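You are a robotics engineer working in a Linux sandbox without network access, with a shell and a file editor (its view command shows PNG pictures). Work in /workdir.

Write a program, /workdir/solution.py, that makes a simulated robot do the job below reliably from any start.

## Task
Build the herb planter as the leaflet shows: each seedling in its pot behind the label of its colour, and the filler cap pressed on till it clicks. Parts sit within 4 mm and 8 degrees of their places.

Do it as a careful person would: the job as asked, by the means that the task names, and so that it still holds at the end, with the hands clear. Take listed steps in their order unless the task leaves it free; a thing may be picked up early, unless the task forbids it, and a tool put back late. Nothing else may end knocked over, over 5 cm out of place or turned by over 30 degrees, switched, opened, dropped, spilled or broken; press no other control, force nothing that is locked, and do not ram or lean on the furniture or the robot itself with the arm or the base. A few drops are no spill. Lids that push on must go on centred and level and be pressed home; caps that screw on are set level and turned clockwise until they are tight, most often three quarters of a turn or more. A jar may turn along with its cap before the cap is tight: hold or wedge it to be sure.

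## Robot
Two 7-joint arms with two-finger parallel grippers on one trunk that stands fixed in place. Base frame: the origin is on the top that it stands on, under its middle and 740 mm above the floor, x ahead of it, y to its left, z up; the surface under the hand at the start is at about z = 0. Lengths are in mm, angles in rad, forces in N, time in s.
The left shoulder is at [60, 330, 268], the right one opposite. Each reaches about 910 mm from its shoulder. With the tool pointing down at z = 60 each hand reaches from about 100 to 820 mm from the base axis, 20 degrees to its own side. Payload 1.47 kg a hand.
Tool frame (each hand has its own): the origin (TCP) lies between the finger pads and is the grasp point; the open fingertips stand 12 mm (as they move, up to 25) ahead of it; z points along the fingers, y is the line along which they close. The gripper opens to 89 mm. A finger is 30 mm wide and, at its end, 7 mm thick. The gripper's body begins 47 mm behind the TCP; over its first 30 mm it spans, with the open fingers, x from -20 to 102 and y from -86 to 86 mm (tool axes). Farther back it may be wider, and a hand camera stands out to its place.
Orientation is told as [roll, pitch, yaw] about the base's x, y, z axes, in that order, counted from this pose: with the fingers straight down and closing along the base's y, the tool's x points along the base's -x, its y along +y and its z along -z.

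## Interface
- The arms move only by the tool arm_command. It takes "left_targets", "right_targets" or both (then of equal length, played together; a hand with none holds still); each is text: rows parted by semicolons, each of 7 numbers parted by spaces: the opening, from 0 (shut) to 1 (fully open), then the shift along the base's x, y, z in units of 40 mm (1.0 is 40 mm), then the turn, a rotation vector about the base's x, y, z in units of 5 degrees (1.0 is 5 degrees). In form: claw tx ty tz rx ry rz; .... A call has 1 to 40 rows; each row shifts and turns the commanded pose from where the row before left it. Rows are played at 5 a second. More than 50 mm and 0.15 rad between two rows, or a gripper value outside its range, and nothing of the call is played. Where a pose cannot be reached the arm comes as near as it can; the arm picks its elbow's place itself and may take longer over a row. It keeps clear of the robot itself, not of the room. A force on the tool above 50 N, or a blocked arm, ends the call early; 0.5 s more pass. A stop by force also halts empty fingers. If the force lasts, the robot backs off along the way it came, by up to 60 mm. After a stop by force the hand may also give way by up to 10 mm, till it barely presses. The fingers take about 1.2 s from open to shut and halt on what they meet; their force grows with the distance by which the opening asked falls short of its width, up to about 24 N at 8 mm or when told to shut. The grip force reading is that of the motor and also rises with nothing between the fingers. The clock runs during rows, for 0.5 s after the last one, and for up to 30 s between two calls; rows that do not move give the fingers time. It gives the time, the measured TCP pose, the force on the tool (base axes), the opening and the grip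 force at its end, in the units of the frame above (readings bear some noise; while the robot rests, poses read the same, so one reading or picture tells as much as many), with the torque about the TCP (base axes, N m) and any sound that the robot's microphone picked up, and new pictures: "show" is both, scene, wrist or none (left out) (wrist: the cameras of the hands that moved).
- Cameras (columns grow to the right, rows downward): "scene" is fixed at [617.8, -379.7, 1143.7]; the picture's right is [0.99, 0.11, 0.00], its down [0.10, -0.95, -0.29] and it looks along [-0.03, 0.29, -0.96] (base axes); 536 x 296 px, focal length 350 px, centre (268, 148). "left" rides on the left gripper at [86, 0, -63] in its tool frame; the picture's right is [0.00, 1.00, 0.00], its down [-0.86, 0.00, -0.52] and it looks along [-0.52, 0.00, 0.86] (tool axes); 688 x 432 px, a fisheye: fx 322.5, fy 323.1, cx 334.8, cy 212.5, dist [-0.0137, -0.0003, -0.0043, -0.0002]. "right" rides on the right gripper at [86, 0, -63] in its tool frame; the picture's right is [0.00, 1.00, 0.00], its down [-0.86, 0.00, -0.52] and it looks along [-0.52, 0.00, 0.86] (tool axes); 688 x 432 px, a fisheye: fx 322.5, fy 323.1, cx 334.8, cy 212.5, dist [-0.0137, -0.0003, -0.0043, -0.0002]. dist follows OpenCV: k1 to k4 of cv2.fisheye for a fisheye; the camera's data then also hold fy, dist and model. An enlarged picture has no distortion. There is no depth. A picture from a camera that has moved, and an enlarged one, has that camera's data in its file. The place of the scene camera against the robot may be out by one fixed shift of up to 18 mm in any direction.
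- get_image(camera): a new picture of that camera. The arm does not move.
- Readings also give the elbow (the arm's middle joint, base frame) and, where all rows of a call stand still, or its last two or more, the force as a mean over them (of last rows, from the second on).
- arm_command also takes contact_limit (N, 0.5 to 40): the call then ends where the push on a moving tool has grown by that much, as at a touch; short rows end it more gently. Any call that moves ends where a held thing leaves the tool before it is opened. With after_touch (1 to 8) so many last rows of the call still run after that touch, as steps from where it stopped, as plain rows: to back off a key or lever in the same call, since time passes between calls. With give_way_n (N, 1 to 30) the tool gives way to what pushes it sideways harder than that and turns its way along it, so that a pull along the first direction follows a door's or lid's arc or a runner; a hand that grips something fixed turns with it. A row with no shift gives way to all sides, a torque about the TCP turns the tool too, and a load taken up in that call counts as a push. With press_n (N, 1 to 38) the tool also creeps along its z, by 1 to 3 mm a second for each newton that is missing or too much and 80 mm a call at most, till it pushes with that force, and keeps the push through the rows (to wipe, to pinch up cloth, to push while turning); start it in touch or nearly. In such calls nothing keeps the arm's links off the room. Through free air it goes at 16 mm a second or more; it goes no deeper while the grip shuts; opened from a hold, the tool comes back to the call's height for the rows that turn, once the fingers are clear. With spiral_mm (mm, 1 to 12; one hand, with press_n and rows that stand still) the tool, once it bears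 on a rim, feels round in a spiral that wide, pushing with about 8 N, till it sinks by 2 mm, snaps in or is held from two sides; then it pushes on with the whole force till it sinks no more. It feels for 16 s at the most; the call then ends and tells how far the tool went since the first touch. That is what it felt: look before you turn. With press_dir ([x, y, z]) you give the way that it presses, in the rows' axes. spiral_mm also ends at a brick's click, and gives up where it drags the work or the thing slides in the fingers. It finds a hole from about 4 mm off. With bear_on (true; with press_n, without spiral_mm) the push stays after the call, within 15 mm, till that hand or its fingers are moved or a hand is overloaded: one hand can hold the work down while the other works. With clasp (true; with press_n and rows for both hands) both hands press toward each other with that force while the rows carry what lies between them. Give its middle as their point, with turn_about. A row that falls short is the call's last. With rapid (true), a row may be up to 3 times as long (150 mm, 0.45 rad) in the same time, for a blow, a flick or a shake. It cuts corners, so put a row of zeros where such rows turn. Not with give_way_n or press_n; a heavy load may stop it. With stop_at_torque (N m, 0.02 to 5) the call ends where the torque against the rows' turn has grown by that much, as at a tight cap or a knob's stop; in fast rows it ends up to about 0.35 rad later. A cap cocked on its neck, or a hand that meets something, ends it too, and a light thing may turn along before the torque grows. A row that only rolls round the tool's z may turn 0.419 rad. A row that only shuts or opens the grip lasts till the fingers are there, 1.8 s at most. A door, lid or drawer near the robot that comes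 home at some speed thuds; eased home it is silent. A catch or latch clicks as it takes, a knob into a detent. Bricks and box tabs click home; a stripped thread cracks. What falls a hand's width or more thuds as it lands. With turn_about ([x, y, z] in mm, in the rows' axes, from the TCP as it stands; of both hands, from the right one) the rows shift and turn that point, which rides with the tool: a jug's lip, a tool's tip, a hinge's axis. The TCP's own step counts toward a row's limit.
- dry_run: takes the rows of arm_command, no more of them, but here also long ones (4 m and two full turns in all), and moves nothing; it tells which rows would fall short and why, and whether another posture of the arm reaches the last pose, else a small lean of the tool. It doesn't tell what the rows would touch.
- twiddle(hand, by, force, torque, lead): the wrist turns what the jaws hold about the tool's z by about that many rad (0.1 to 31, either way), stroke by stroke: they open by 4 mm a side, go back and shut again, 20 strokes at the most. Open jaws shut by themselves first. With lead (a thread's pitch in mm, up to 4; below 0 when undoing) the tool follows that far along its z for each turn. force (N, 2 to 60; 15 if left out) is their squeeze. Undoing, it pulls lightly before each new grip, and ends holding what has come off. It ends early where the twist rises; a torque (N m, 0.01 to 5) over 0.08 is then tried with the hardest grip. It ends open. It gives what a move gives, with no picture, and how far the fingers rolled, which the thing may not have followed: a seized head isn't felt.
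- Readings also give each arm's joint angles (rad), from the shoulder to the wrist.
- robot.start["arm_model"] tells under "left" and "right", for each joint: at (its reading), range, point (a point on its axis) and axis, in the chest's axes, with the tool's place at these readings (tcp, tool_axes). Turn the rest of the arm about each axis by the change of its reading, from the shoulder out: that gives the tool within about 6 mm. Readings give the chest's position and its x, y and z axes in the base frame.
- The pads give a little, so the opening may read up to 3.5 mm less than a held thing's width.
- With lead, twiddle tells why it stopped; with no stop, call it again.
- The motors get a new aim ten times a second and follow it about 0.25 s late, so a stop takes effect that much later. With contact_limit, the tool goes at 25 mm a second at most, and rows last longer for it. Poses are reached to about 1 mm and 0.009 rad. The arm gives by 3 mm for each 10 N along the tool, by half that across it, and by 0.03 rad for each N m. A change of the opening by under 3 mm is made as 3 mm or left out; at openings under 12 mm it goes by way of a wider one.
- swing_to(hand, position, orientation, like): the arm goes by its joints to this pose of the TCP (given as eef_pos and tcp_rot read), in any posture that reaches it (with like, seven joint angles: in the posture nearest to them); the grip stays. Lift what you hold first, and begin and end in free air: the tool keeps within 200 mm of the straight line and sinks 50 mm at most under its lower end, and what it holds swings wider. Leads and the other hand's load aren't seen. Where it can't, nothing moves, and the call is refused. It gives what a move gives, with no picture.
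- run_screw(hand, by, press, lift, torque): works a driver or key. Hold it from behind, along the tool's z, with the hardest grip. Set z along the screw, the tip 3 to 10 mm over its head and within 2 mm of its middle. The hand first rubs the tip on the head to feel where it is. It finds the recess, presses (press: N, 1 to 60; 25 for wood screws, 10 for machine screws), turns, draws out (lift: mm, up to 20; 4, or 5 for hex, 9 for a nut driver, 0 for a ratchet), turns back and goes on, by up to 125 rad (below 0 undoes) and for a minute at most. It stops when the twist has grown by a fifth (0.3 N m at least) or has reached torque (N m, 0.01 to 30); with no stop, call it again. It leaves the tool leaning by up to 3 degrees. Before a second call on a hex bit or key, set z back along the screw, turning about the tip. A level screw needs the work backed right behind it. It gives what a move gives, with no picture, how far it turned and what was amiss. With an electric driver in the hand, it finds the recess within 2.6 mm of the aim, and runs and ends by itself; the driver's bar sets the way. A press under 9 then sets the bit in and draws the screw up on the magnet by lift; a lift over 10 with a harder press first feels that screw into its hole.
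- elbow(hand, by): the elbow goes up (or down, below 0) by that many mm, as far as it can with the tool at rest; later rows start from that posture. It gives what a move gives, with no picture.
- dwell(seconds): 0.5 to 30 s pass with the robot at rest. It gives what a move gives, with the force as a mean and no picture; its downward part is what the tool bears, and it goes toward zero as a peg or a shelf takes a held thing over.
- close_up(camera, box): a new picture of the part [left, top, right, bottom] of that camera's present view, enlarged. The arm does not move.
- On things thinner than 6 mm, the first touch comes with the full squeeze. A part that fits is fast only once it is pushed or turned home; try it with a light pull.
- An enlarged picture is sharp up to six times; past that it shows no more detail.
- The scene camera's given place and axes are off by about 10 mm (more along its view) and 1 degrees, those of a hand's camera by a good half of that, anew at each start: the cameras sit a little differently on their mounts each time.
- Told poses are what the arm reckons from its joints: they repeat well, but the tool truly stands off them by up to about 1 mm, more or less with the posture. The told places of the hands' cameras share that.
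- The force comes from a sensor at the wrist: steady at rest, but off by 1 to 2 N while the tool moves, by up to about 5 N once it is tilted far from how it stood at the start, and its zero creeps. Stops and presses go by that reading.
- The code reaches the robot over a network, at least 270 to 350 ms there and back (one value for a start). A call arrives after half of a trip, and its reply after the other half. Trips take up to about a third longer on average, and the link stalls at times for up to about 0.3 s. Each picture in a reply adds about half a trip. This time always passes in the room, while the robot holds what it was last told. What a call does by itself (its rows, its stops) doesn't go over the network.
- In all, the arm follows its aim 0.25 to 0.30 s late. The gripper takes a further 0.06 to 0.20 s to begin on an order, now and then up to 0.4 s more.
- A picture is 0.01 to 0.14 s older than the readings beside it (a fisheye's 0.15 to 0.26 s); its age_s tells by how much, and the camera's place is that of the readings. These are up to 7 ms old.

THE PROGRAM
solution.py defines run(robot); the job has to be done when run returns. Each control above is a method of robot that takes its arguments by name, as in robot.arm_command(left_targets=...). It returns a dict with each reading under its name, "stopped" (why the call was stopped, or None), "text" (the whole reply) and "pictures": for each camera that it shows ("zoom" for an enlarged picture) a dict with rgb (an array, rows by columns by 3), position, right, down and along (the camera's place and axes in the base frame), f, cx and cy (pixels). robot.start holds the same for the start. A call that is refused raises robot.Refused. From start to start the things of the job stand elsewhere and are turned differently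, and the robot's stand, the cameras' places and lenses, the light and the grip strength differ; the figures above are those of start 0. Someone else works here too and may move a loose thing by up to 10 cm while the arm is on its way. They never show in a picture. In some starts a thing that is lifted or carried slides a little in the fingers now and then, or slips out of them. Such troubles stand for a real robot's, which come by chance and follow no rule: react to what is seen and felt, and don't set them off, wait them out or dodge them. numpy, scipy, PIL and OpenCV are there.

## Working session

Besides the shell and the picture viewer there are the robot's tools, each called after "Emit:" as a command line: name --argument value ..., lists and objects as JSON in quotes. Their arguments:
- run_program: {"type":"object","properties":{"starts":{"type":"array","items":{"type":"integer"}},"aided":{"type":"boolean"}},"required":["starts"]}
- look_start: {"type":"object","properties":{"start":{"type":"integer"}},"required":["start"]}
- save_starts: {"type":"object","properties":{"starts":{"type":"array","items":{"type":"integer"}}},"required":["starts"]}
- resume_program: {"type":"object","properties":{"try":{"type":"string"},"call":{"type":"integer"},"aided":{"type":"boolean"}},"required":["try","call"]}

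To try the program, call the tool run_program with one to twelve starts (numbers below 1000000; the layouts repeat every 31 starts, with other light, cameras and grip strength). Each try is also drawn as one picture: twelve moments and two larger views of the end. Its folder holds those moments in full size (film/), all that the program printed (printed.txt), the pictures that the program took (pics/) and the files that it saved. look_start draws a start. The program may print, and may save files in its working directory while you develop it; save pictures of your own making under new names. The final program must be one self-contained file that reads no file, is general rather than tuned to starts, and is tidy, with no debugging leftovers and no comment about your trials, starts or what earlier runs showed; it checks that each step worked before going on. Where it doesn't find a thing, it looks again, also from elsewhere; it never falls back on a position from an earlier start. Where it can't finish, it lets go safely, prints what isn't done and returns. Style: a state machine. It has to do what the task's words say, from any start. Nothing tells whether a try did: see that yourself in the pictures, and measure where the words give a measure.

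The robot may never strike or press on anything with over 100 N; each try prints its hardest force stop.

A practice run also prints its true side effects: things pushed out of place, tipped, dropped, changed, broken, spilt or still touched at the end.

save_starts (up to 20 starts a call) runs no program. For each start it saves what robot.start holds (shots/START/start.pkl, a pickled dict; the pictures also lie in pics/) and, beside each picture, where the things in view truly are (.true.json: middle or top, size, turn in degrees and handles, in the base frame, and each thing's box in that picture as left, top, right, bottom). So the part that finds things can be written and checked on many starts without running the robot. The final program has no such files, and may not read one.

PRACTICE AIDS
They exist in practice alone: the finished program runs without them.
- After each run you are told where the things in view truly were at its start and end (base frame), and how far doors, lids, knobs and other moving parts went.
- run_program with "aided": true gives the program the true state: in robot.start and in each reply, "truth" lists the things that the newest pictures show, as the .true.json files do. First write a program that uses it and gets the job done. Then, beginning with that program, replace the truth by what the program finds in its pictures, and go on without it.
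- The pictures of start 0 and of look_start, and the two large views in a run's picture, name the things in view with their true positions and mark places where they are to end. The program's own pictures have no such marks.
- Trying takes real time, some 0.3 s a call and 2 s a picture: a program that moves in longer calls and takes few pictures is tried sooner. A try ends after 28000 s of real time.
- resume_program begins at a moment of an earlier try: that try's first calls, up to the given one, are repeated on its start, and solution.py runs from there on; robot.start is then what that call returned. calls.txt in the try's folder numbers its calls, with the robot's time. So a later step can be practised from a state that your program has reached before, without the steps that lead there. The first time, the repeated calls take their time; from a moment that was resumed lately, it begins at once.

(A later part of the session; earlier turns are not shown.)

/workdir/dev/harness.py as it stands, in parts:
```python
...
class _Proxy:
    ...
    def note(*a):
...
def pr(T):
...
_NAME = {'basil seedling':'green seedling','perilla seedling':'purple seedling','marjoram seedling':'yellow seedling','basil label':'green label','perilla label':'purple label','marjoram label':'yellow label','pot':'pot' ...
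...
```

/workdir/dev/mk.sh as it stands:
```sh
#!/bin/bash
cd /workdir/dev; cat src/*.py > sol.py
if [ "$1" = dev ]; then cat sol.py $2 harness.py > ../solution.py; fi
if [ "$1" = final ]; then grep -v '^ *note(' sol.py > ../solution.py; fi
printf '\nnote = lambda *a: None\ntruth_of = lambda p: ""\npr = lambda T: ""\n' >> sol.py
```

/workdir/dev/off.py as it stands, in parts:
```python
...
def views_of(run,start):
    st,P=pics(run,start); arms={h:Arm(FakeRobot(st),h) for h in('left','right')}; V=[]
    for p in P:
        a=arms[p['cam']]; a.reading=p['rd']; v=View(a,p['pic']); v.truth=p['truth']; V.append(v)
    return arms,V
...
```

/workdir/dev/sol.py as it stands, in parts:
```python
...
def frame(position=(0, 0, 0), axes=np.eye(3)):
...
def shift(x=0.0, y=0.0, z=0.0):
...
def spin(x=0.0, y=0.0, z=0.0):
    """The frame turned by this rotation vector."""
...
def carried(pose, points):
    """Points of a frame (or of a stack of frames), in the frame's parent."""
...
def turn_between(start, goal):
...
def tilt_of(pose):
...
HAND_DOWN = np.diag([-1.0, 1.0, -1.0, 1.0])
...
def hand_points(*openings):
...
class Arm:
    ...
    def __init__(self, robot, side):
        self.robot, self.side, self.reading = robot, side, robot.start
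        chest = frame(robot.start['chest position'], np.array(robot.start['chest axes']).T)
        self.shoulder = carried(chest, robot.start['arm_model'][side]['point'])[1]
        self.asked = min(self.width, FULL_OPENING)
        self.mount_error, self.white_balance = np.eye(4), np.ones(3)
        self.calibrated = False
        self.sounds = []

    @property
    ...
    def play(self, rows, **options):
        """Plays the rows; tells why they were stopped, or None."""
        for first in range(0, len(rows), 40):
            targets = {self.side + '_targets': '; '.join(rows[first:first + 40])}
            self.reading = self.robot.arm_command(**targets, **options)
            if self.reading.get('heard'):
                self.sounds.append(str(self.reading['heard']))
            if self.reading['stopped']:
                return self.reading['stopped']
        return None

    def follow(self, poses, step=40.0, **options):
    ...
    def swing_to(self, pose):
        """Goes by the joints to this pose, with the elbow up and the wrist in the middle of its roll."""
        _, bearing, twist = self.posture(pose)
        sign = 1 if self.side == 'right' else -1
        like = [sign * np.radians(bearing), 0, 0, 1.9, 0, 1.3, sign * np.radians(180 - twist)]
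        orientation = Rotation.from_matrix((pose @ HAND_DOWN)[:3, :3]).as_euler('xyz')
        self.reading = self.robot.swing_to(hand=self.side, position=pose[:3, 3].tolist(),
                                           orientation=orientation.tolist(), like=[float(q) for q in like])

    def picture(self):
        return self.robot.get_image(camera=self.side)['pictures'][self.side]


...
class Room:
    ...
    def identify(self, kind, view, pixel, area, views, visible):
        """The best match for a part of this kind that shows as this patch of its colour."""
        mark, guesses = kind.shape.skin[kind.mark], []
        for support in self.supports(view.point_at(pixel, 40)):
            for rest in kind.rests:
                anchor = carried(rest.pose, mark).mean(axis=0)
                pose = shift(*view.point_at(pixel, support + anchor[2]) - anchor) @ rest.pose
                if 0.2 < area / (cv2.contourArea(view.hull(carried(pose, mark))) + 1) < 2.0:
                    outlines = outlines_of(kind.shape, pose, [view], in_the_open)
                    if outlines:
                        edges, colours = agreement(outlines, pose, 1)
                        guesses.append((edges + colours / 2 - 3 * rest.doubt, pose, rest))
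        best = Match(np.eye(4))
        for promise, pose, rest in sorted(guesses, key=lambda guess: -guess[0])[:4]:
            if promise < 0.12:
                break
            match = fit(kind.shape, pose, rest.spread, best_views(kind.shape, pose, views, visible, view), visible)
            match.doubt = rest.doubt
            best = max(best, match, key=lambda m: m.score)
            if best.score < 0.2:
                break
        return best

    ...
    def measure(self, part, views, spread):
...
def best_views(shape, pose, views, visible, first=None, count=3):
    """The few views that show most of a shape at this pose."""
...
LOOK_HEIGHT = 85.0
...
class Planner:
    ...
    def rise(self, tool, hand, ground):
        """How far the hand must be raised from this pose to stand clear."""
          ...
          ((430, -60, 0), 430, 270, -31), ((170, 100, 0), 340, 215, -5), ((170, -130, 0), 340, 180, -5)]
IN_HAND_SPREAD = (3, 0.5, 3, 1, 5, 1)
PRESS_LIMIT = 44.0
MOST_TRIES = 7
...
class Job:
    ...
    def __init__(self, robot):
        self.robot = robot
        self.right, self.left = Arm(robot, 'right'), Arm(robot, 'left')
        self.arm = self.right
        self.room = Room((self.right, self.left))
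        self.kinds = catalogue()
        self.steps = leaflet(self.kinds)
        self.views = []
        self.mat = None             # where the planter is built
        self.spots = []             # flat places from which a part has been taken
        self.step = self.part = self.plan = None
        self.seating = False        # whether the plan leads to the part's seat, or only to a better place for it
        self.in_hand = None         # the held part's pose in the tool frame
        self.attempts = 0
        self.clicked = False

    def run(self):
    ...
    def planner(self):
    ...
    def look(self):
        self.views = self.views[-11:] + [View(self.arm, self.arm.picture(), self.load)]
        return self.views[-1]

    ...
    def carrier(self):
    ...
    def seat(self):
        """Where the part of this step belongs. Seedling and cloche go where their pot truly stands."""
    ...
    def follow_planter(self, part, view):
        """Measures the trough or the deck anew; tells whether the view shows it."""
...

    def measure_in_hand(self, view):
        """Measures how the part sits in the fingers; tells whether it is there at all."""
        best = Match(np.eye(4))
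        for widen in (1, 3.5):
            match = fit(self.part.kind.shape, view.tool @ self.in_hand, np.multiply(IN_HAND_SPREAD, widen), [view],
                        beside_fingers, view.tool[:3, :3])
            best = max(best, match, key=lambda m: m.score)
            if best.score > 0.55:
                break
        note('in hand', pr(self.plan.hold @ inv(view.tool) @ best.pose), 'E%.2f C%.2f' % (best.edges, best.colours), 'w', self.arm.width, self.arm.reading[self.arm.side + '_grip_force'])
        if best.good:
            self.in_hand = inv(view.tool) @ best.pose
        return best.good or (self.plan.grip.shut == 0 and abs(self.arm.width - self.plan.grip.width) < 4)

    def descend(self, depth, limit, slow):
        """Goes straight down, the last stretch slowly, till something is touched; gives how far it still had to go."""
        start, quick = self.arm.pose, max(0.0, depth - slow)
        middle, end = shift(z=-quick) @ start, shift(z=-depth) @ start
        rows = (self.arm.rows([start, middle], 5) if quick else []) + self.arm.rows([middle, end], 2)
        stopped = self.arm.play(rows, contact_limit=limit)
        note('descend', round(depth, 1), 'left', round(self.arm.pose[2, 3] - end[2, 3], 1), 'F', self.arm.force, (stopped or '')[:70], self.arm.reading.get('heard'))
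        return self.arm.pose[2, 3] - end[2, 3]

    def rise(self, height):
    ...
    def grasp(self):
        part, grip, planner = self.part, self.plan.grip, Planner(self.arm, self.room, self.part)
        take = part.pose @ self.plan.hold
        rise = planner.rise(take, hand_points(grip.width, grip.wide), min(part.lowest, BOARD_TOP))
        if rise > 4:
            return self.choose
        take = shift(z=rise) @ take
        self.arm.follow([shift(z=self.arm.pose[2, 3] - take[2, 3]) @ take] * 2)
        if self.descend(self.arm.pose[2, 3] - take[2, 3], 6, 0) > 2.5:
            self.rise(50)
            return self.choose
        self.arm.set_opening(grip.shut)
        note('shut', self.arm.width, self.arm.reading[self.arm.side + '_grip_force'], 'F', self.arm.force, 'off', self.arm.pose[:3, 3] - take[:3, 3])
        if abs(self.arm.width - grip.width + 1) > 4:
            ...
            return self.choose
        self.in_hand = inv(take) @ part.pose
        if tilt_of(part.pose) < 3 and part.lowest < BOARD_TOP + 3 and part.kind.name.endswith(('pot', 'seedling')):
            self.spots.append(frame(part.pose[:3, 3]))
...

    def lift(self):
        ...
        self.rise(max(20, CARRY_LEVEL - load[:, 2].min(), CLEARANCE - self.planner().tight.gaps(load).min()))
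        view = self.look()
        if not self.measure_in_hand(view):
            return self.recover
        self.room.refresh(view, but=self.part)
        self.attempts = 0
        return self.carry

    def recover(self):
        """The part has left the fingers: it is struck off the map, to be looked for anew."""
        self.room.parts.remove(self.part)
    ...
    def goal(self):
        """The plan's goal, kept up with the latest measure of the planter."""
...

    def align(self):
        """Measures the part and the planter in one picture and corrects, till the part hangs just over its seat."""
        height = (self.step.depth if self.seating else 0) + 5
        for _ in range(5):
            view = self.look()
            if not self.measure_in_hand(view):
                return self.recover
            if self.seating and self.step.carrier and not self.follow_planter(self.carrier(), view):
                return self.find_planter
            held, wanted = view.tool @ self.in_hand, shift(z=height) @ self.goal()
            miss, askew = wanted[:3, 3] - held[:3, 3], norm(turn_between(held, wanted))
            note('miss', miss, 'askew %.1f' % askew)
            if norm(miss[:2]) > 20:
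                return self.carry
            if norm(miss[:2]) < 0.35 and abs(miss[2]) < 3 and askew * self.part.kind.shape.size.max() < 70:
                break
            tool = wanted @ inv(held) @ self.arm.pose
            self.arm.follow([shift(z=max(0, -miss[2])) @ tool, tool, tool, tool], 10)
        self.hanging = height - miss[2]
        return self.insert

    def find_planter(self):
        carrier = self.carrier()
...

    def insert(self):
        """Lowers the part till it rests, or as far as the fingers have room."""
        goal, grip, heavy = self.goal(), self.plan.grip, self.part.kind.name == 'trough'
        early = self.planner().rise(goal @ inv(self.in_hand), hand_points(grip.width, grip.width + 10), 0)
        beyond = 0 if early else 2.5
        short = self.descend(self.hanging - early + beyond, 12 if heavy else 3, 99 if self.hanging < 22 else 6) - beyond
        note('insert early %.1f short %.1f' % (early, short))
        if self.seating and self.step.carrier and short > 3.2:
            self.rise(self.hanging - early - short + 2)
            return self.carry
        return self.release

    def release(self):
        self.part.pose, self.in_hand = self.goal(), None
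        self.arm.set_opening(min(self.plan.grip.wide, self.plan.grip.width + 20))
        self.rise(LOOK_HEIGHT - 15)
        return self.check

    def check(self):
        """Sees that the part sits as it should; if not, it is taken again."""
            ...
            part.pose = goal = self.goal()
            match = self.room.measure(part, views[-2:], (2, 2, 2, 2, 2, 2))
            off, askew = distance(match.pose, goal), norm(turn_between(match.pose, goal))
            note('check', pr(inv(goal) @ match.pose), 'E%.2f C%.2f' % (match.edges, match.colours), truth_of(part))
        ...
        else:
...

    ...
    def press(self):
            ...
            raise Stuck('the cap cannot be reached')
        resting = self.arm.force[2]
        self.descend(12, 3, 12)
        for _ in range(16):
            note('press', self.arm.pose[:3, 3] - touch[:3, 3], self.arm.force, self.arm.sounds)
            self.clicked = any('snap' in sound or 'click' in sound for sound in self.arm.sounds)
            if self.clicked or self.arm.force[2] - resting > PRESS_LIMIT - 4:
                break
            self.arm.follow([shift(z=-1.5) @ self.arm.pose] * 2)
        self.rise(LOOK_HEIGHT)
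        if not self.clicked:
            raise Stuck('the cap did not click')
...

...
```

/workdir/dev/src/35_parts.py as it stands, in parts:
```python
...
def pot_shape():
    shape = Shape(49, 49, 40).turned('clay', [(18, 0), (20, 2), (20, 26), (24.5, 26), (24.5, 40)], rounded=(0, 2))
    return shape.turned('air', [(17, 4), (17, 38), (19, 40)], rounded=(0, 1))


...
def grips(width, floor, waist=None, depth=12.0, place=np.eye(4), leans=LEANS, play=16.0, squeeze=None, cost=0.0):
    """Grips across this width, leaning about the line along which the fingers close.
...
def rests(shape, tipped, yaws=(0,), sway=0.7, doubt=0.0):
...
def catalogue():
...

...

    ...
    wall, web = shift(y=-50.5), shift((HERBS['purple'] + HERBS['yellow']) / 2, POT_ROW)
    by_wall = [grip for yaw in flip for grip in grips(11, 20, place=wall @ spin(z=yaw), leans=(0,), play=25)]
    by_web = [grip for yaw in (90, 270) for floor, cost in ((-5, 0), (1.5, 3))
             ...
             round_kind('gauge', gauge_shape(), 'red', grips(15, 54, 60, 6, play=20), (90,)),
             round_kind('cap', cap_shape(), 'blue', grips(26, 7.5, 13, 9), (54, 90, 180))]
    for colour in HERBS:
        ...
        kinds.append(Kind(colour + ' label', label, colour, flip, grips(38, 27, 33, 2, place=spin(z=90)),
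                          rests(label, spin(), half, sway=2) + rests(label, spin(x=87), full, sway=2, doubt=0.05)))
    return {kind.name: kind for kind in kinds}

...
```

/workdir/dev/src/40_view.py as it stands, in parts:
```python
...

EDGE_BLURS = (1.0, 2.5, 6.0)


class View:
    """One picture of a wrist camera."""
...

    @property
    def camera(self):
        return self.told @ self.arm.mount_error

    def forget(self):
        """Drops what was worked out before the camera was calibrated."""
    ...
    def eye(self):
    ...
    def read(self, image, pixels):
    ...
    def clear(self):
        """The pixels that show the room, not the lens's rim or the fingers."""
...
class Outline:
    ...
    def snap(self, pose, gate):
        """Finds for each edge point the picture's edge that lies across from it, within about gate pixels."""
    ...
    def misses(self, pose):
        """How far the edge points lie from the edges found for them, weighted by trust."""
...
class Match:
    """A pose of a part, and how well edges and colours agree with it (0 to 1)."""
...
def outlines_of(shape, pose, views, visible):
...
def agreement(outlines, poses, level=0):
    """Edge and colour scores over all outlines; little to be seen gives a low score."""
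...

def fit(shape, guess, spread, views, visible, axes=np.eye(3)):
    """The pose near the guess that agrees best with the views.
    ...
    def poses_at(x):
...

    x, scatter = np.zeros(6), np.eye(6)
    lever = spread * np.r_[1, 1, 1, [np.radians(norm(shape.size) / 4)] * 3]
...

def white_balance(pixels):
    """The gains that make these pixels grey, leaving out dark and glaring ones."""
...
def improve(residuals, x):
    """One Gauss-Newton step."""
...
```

```bash
cd /workdir/dev; python3 - <<'E'
import re
def sub(path, old, new, count=1):
    s=open(path).read()
    assert s.count(old)>=1, (path, old)
    open(path,'w').write(s.replace(old,new,count))

# parts
sub('src/35_parts.py', "(17, 38), (19, 40)], rounded=(0, 1))", "(17, 38), (19, 40)], rounded=(0,))")
sub('src/35_parts.py', "grips(11, 20, place=wall", "grips(11, 8, place=wall")
sub('src/35_parts.py', "grips(26, 7.5, 13, 9)", "grips(26, 9.3, 13, 9)")
sub('src/35_parts.py', "rests(label, spin(), half, sway=2)", "rests(label, spin(), half)")

# fit: two candidates, stronger prior
s=open('src/40_view.py').read()
a=s.index("    x, scatter = np.zeros(6), np.eye(6)"); b=s.index("def white_balance")
s=s[:a]+'''    def sample():
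        x, scatter, outlines = np.zeros(6), np.eye(6), []
        lever = spread * np.r_[1, 1, 1, [np.radians(norm(shape.size) / 4)] * 3]
        for attempt in range(9):
            if attempt % 3 == 0:
                outlines = outlines_of(shape, poses_at(x[None])[0], views, visible)
            pixels = np.sqrt(np.diag(scatter) @ lever ** 2 / 3) * max([outline.scale for outline in outlines], default=0)
            if pixels < 0.8:
                break
            trials = np.vstack([x, chance.multivariate_normal(x, scatter, 150)])
            edges, colours = agreement(outlines, poses_at(trials), np.searchsorted((2.5, 7), pixels))
            best = trials[np.argsort(STRAY * (trials ** 2).sum(1) - edges - 0.6 * colours)[:12]]
            x, scatter = best.mean(0), 0.8 * np.cov(best.T) + 0.2 * scatter
        return x

    def settle(x):
        outlines = []
        for attempt, gate in enumerate((2.5, 2.0, 1.5, 1.2, 1.0, 0.8, 0.8)):
            pose = poses_at(x[None])[0]
            if attempt % 3 == 0:
                outlines = outlines_of(shape, pose, views, visible)
            for outline in outlines:
                outline.snap(pose, gate)
            x = improve(lambda y: np.concatenate([y] + [o.misses(poses_at(y[None])[0]) for o in outlines]), x)
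        pose = poses_at(x[None])[0]
        return Match(pose, *agreement(outlines, pose), STRAY * x @ x)

    starts = [np.zeros(6)] * trusted + [sample()]
    return max(map(settle, starts), key=lambda match: match.score)


'''+s[b:]
s=s.replace("def fit(shape, guess, spread, views, visible, axes=np.eye(3)):","def fit(shape, guess, spread, views, visible, axes=np.eye(3), trusted=True):")
s=s.replace("EDGE_BLURS = (1.0, 2.5, 6.0)","EDGE_BLURS = (1.0, 2.5, 6.0)\nSTRAY = 0.005  # what it counts against a pose to lie one spread from the guess")
open('src/40_view.py','w').write(s)
sub('src/50_room.py', """best_views(kind.shape, pose, views, visible, view), visible)
            match.doubt = rest.doubt""", """best_views(kind.shape, pose, views, visible, view), visible,
                        trusted=False)
            match.doubt = rest.doubt""")

# arm: pose from the last picture
sub('src/20_arm.py', '''    @property
    def pose(self):
        axes = Rotation.from_euler('xyz', self.reading[self.side + '_tcp_rot']).as_matrix()
        return frame(self.reading[self.side + '_eef_pos'], axes) @ HAND_DOWN
''', '''    def take_in(self, reading):
        axes = Rotation.from_euler('xyz', reading[self.side + '_tcp_rot']).as_matrix()
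        self.reading, self.pose = reading, frame(reading[self.side + '_eef_pos'], axes) @ HAND_DOWN
        if reading.get('heard'):
            self.sounds.append(str(reading['heard']))
''')
sub('src/20_arm.py', "self.robot, self.side, self.reading = robot, side, robot.start\n", "self.robot, self.side, self.sounds = robot, side, []\n        self.take_in(robot.start)\n")
sub('src/20_arm.py', "        self.calibrated = False\n        self.sounds = []\n", "        self.calibrated = False\n")
sub('src/20_arm.py', """            self.reading = self.robot.arm_command(**targets, **options)
            if self.reading.get('heard'):
                self.sounds.append(str(self.reading['heard']))
""", """            self.take_in(self.robot.arm_command(**targets, **options))
""")
sub('src/20_arm.py', """        self.reading = self.robot.swing_to(hand=self.side, position=pose[:3, 3].tolist(),
                                           orientation=orientation.tolist(), like=[float(q) for q in like])""",
"""        self.take_in(self.robot.swing_to(hand=self.side, position=pose[:3, 3].tolist(),
                                         orientation=orientation.tolist(), like=[float(q) for q in like]))""")
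sub('src/20_arm.py', """    def picture(self):""", """    def push_down(self, force, **options):
        self.follow([self.pose] * 5, press_n=force, press_dir=[0, 0, -1], **options)

    def picture(self):""")

J='src/70_job.py'
sub(J, """        self.views = self.views[-11:] + [View(self.arm, self.arm.picture(), self.load)]
        return self.views[-1]""", """        view = View(self.arm, self.arm.picture(), self.load)
        self.views, self.arm.pose = self.views[-11:] + [view], view.tool
        return view""")
s=open(J).read()
a=s.index("    def measure_in_hand(self, view):"); b=s.index("    def descend(self")
s=s[:a]+'''    def measure_in_hand(self, view):
        """Follows the part if it has slid in the fingers; tells whether it is there at all."""
        shape, expected = self.part.kind.shape, view.tool @ self.shown
        best = still = Match(expected, *agreement(outlines_of(shape, expected, [view], beside_fingers), expected))
        for widen in (1, 3.5):
            if best.edges < self.clarity - 0.08:
                match = fit(shape, expected, np.multiply(SLIDE_SPREAD, widen), [view], beside_fingers, view.tool[:3, :3])
                best = max(best, match, key=lambda m: m.score)
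        slide = inv(view.tool) @ best.pose @ inv(self.shown)
        note('in hand', 'still E%.2f C%.2f' % (still.edges, still.colours), 'best E%.2f C%.2f' % (best.edges, best.colours), pr(slide), 'w', self.arm.width, self.arm.reading[self.arm.side + '_grip_force'], truth_in_hand(self, view))
        if best.good and best.score > still.score + 0.08:
            note('SLID')
            self.in_hand, self.shown, self.clarity = slide @ self.in_hand, slide @ self.shown, best.edges
        return best.good or (self.plan.grip.shut == 0 and abs(self.arm.width - self.plan.grip.width) < 4)

'''+s[b:]
s=s.replace("IN_HAND_SPREAD = (3, 0.5, 3, 1, 5, 1)","SLIDE_SPREAD = (2, 0.3, 3, 0.5, 4, 0.5)")
s=s.replace("""        self.in_hand = inv(take) @ part.pose
""","""        view = self.look()
        slack = (inv(view.tool) @ take)[:3, 3] * (1, 0, 1)
        self.in_hand = shift(*slack) @ inv(take) @ part.pose
        squashed = np.diag([1, self.arm.width / grip.width if grip.shut else 1, 1, 1]) @ self.in_hand
        match = fit(part.kind.shape, view.tool @ squashed, (0.6, 0.5, 0.5, 0.4, 0.4, 0.4), [view], beside_fingers,
                    view.tool[:3, :3])
        self.shown, self.clarity = inv(view.tool) @ match.pose, match.edges
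        note('held', pr(self.shown @ inv(squashed)), 'E%.2f C%.2f' % (match.edges, match.colours), truth_in_hand(self, view))
""")
s=s.replace("""        self.in_hand = None         # the held part's pose in the tool frame
""","""        self.in_hand = None         # the held part's pose in the tool frame
        self.shown = None           # that pose as the camera sees it,
        self.clarity = 0.0          # and how well the part's edges showed there
""")
a=s.index("    def align(self):"); b=s.index("    def find_planter")
s=s[:a]+'''    def align(self):
        """Measures the part and the planter in one picture and corrects, till the part hangs just over its seat."""
        height = (self.step.depth if self.seating else 0) + 5
        for _ in range(4):
            view = self.look()
            if not self.measure_in_hand(view):
                return self.recover
            if self.seating and self.step.carrier and not self.follow_planter(self.carrier(), view):
                return self.find_planter
            held, wanted = view.tool @ self.in_hand, shift(z=height) @ self.goal()
            miss, askew = wanted[:3, 3] - held[:3, 3], norm(turn_between(held, wanted))
            note('miss', miss, 'askew %.1f' % askew)
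            if norm(miss[:2]) > 20:
                return self.carry
            tool = wanted @ inv(self.in_hand) if askew > 0.7 else shift(*miss) @ view.tool
            self.arm.follow([shift(z=max(0, -miss[2])) @ tool, tool, tool], 10)
            if norm(miss) < 2 and askew < 1.5:
                break
        return self.insert

'''+s[b:]
a=s.index("    def insert(self):"); b=s.index("    def release")
s=s[:a]+'''    def insert(self):
        """Lowers the part till it rests, or as far as the fingers have room. On a rim it feels for the hole."""
        grip, seated = self.plan.grip, self.goal() @ inv(self.in_hand)
        early = self.planner().rise(seated, hand_points(grip.width, grip.width + 10), 0)
        level, start = seated[2, 3] + early, self.arm.pose
        heavy = self.part.kind.name == 'trough'
        self.descend(start[2, 3] - level + (0 if early else 6 if heavy else 2.5), 12 if heavy else 7, 99)
        if self.seating and self.step.carrier:
            if self.arm.pose[2, 3] > level + 2.5 and not grip.shut:
                self.arm.push_down(8, spiral_mm=3)
                note('spiral', self.arm.pose[:3, 3] - seated[:3, 3], self.arm.force, self.arm.reading['stopped'], self.arm.reading['text'][-300:].replace('\\n', ' | '))
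            note('insert early %.1f short %.1f' % (early, self.arm.pose[2, 3] - level))
            if self.arm.pose[2, 3] > level + 3:
                self.rise(start[2, 3] - self.arm.pose[2, 3])
                return self.carry
        return self.release

'''+s[b:]
s=s.replace("""            match = self.room.measure(part, views[-2:], (2, 2, 2, 2, 2, 2))
""","""            match = self.room.measure(part, views[-2:], (2, 2, 1.5, 2, 2, 2) if self.step.carrier else (3, 3, 1, 0.3, 0.3, 1))
""")
a=s.index("        resting = self.arm.force[2]"); b=s.index("        self.rise(LOOK_HEIGHT)\n        if not self.clicked")
s=s[:a]+'''        self.descend(12, 3, 12)
        for force in PRESS_FORCES:
            self.clicked = any('snap' in sound or 'click' in sound for sound in self.arm.sounds)
            if not self.clicked:
                self.arm.push_down(force)
                note('press', force, self.arm.pose[:3, 3] - touch[:3, 3], self.arm.force, self.arm.sounds)
'''+s[b:]
s=s.replace("PRESS_LIMIT = 44.0","PRESS_FORCES = (10, 18, 26, 33, 38, 38, 38)")
open(J,'w').write(s)

s=open('harness.py').read()
s+='''def truth_in_hand(job, view):
    T = [t for t in (PROXY.truth or []) if any(k in t['name'] and v == job.part.kind.name for k, v in _NAME.items())]
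    if not T: return ''
    P = view.tool @ job.in_hand; mid = carried(P, [job.part.kind.shape.size * (0, 0, 0.5)])[0]
    t = min(T, key=lambda t: norm(mid - t['centre'])); return 'TRUE-est %s tilt %s/%.0f' % (((t['centre'] - mid) @ view.tool[:3, :3]).round(1), t['tilt'], tilt_of(P))
'''
open('harness.py','w').write(s)
s=open('mk.sh').read().replace('truth_of = lambda p: ""','truth_of = lambda p: ""\\ntruth_in_hand = lambda *a: ""')
open('mk.sh','w').write(s)
s=open('off.py').read().replace("a.reading=p['rd']","a.take_in(p['rd'])"); open('off.py','w').write(s)
E
./mk.sh dev && python3 -c "import sol" && grep -n "def agreement" -A6 sol.py
```

```text
668:def agreement(outlines, poses, level=0):
669-    """Edge and colour scores over all outlines; little to be seen gives a low score."""
670-    total = sum(outline.weight for outline in outlines) + 10
671-    return (sum(outline.weight * outline.edge_score(poses, level) for outline in outlines) / total,
672-            sum(outline.weight * outline.colour_score(poses) for outline in outlines) / total)
673-
674-
```

```bash
cd /workdir/dev; sed -i 's/^        view = self.look()\n        slack/XX/' src/70_job.py; python3 - <<'E'
J='src/70_job.py'; s=open(J).read()
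s=s.replace("""        view = self.look()
        slack =""","""        self.arm.sounds.clear()
        view = self.look()
        slack =""")
open(J,'w').write(s)
E
./mk.sh dev
```

```text
(no output)
```

Emit:
run_program --starts '[11,7,0,2]' --aided true

```text
start 11: the program ran to its end; ended at 876 s after 433 calls; force stops 0; side effects: none; picture: runs/010_start11/film.png
truly, at the start (base frame, mm): glazed trough middle [430.0, -96.0, 35.0], turned 0.0 degrees; planter deck middle [430.0, 41.0, 32.0], turned 0.0 degrees; clay herb pot middle [225.0, 71.0, 30.0], turned 0.0 degrees; sweet basil seedling middle [620.0, -24.0, 44.0], turned 0.0 degrees; sweet basil label middle [692.0, -119.0, 31.0], turned 0.0 degrees; herb cloche middle [147.0, 118.0, 50.0], turned -30.0 degrees; clay herb pot middle [225.0, -24.0, 30.0], turned 0.0 degrees; red perilla seedling middle [620.0, -119.0, 44.0], turned 0.0 degrees; red perilla label middle [692.0, 71.0, 31.0], turned 0.0 degrees; herb cloche middle [115.0, -24.0, 50.0], turned 0.0 degrees; clay herb pot middle [225.0, -119.0, 30.0], turned 0.0 degrees; golden marjoram seedling middle [620.0, 71.0, 44.0], turned 0.0 degrees; golden marjoram label middle [692.0, -24.0, 31.0], turned 0.0 degrees; herb cloche middle [118.0, -216.0, 40.0], turned -52.0 degrees; water gauge middle [765.0, 26.0, 48.0], turned 0.0 degrees; filler cap middle [765.0, -74.0, 20.0], turned 0.0 degrees
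truly, at the end (base frame, mm): glazed trough middle [424.0, -283.0, 25.0], turned 0.0 degrees; planter deck middle [423.0, -284.0, 52.0], turned 0.0 degrees; clay herb pot middle [397.0, -271.0, 42.0], turned 27.0 degrees; sweet basil seedling middle [330.0, -270.0, 60.0], turned -2.0 degrees; sweet basil label middle [411.0, -360.0, 3.0], turned 153.0 degrees; herb cloche middle [397.0, -271.0, 88.0], turned -25.0 degrees; clay herb pot middle [468.0, -271.0, 42.0], turned 0.0 degrees; red perilla seedling middle [397.0, -271.0, 60.0], turned 23.0 degrees; red perilla label middle [398.0, -320.0, 69.0], turned 0.0 degrees; herb cloche middle [329.0, -269.0, 88.0], turned 1.0 degrees; clay herb pot middle [329.0, -270.0, 42.0], turned 0.0 degrees; golden marjoram seedling middle [469.0, -271.0, 60.0], turned -2.0 degrees; golden marjoram label middle [468.0, -322.0, 69.0], turned 0.0 degrees; herb cloche middle [468.0, -271.0, 88.0], turned -52.0 degrees; water gauge middle [528.0, -258.0, 58.0], turned 1.0 degrees; filler cap middle [527.0, -306.0, 62.0], turned -43.0 degrees
The herb planter is built.
calls 433 clock 876.2 cpu 99

start 7: the program ran to its end; ended at 838 s after 537 calls; force stops 5, the hardest at 62 N; side effects: hp herb1 broken; picture: runs/010_start7/film.png
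truly, at the start (base frame, mm): glazed trough middle [398.0, -188.0, 33.0], turned -74.0 degrees; planter deck middle [430.0, 41.0, 32.0], turned 0.0 degrees; clay herb pot middle [225.0, 71.0, 30.0], turned 0.0 degrees; sweet basil seedling middle [620.0, -24.0, 44.0], turned 0.0 degrees; sweet basil label middle [692.0, -119.0, 31.0], turned 0.0 degrees; herb cloche middle [95.0, 155.0, 44.0], turned -78.0 degrees; clay herb pot middle [225.0, -24.0, 30.0], turned 0.0 degrees; red perilla seedling middle [620.0, -119.0, 44.0], turned 0.0 degrees; red perilla label middle [692.0, 71.0, 31.0], turned 0.0 degrees; herb cloche middle [115.0, -24.0, 50.0], turned 0.0 degrees; clay herb pot middle [225.0, -119.0, 30.0], turned 0.0 degrees; golden marjoram seedling middle [620.0, 71.0, 44.0], turned 0.0 degrees; golden marjoram label middle [692.0, -24.0, 31.0], turned 0.0 degrees; herb cloche middle [115.0, -119.0, 50.0], turned 0.0 degrees; water gauge middle [765.0, 26.0, 48.0], turned 0.0 degrees; filler cap middle [717.0, -71.0, 20.0], turned 7.0 degrees
truly, at the end (base frame, mm): glazed trough middle [436.0, -273.0, 25.0], turned 0.0 degrees; planter deck middle [435.0, -272.0, 52.0], turned 0.0 degrees; clay herb pot middle [339.0, -257.0, 42.0], turned 2.0 degrees; sweet basil seedling middle [339.0, -258.0, 60.0], turned 6.0 degrees; sweet basil label middle [692.0, -119.0, 31.0], turned 0.0 degrees; herb cloche middle [506.0, -360.0, 32.0], turned 71.0 degrees; clay herb pot middle [410.0, -258.0, 42.0], turned 5.0 degrees; red perilla seedling middle [407.0, -254.0, 59.0], turned 39.0 degrees; red perilla label middle [692.0, 71.0, 31.0], turned 0.0 degrees; herb cloche middle [338.0, -257.0, 88.0], turned 15.0 degrees; clay herb pot middle [480.0, -257.0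, 42.0], turned -1.0 degrees; golden marjoram seedling middle [480.0, -258.0, 60.0], turned 1.0 degrees; golden marjoram label middle [692.0, -24.0, 31.0], turned 0.0 degrees; herb cloche middle [374.0, -189.0, 35.0], turned 167.0 degrees; water gauge middle [765.0, 26.0, 48.0], turned 0.0 degrees; filler cap middle [717.0, -71.0, 20.0], turned 7.0 degrees
Cannot go on: the cloche cannot be brought to its place
Not done: cloche, green label, purple label, yellow label, gauge, cap, the cap's click
calls 537 clock 837.5 cpu 189

start 0: the program ran to its end; ended at 213 s after 85 calls; force stops 0; side effects: none; picture: runs/010_start0/film.png
truly, at the start (base frame, mm): glazed trough middle [418.0, -192.0, 33.0], turned 99.0 degrees; planter deck middle [430.0, 41.0, 32.0], turned 0.0 degrees; clay herb pot middle [225.0, 71.0, 30.0], turned 0.0 degrees; sweet basil seedling middle [620.0, -24.0, 44.0], turned 0.0 degrees; sweet basil label middle [692.0, -119.0, 31.0], turned 0.0 degrees; herb cloche middle [148.0, 98.0, 50.0], turned 40.0 degrees; clay herb pot middle [225.0, -24.0, 30.0], turned 0.0 degrees; red perilla seedling middle [620.0, -119.0, 44.0], turned 0.0 degrees; red perilla label middle [692.0, 71.0, 31.0], turned 0.0 degrees; herb cloche middle [115.0, -24.0, 50.0], turned 0.0 degrees; clay herb pot middle [225.0, -119.0, 30.0], turned 0.0 degrees; golden marjoram seedling middle [620.0, 71.0, 44.0], turned 0.0 degrees; golden marjoram label middle [692.0, -24.0, 31.0], turned 0.0 degrees; herb cloche middle [115.0, -119.0, 50.0], turned 0.0 degrees; water gauge middle [765.0, 26.0, 48.0], turned 0.0 degrees; filler cap middle [765.0, -74.0, 20.0], turned 0.0 degrees
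truly, at the end (base frame, mm): glazed trough middle [418.0, -192.0, 33.0], turned 99.0 degrees; planter deck middle [430.0, 41.0, 32.0], turned 0.0 degrees; clay herb pot middle [225.0, 71.0, 30.0], turned 0.0 degrees; sweet basil seedling middle [620.0, -24.0, 44.0], turned 0.0 degrees; sweet basil label middle [692.0, -119.0, 31.0], turned 0.0 degrees; herb cloche middle [148.0, 98.0, 50.0], turned 40.0 degrees; clay herb pot middle [225.0, -24.0, 30.0], turned 0.0 degrees; red perilla seedling middle [620.0, -119.0, 44.0], turned 0.0 degrees; red perilla label middle [692.0, 71.0, 31.0], turned 0.0 degrees; herb cloche middle [115.0, -24.0, 50.0], turned 0.0 degrees; clay herb pot middle [225.0, -119.0, 30.0], turned 0.0 degrees; golden marjoram seedling middle [620.0, 71.0, 44.0], turned 0.0 degrees; golden marjoram label middle [692.0, -24.0, 31.0], turned 0.0 degrees; herb cloche middle [115.0, -119.0, 50.0], turned 0.0 degrees; water gauge middle [765.0, 26.0, 48.0], turned 0.0 degrees; filler cap middle [765.0, -74.0, 20.0], turned 0.0 degrees
Cannot go on: the camera cannot be calibrated on the deck
Not done: trough, deck, pot, pot, pot, green seedling, purple seedling, yellow seedling, cloche, cloche, cloche, green label, purple label, yellow label, gauge, cap, the cap's click
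calls 85 clock 213.2 cpu 44

start 2: the program ran to its end; ended at 873 s after 416 calls; force stops 0; side effects: none; picture: runs/010_start2/film.png
truly, at the start (base frame, mm): glazed trough middle [430.0, -96.0, 35.0], turned 0.0 degrees; planter deck middle [430.0, 41.0, 32.0], turned 0.0 degrees; clay herb pot middle [225.0, 71.0, 30.0], turned 0.0 degrees; sweet basil seedling middle [620.0, -24.0, 44.0], turned 0.0 degrees; sweet basil label middle [692.0, -119.0, 31.0], turned 0.0 degrees; herb cloche middle [114.0, 116.0, 50.0], turned -66.0 degrees; clay herb pot middle [225.0, -24.0, 30.0], turned 0.0 degrees; red perilla seedling middle [620.0, -119.0, 44.0], turned 0.0 degrees; red perilla label middle [692.0, 71.0, 31.0], turned 0.0 degrees; herb cloche middle [115.0, -24.0, 50.0], turned 0.0 degrees; clay herb pot middle [225.0, -119.0, 30.0], turned 0.0 degrees; golden marjoram seedling middle [620.0, 71.0, 44.0], turned 0.0 degrees; golden marjoram label middle [692.0, -24.0, 31.0], turned 0.0 degrees; herb cloche middle [58.0, -200.0, 40.0], turned -10.0 degrees; water gauge middle [765.0, 26.0, 48.0], turned 0.0 degrees; filler cap middle [765.0, -74.0, 20.0], turned 0.0 degrees
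truly, at the end (base frame, mm): glazed trough middle [430.0, -284.0, 25.0], turned -1.0 degrees; planter deck middle [430.0, -284.0, 52.0], turned 0.0 degrees; clay herb pot middle [336.0, -270.0, 42.0], turned 0.0 degrees; sweet basil seedling middle [336.0, -269.0, 60.0], turned 0.0 degrees; sweet basil label middle [335.0, -319.0, 69.0], turned 0.0 degrees; herb cloche middle [405.0, -269.0, 88.0], turned -61.0 degrees; clay herb pot middle [405.0, -270.0, 42.0], turned 30.0 degrees; red perilla seedling middle [405.0, -270.0, 60.0], turned 27.0 degrees; red perilla label middle [405.0, -325.0, 68.0], turned 0.0 degrees; herb cloche middle [336.0, -271.0, 88.0], turned 0.0 degrees; clay herb pot middle [476.0, -270.0, 42.0], turned 2.0 degrees; golden marjoram seedling middle [476.0, -271.0, 60.0], turned -2.0 degrees; golden marjoram label middle [475.0, -320.0, 69.0], turned 0.0 degrees; herb cloche middle [475.0, -270.0, 88.0], turned -9.0 degrees; water gauge middle [534.0, -257.0, 58.0], turned 2.0 degrees; filler cap middle [534.0, -306.0, 62.0], turned 46.0 degrees
The herb planter is built.
calls 416 clock 873.1 cpu 113
```

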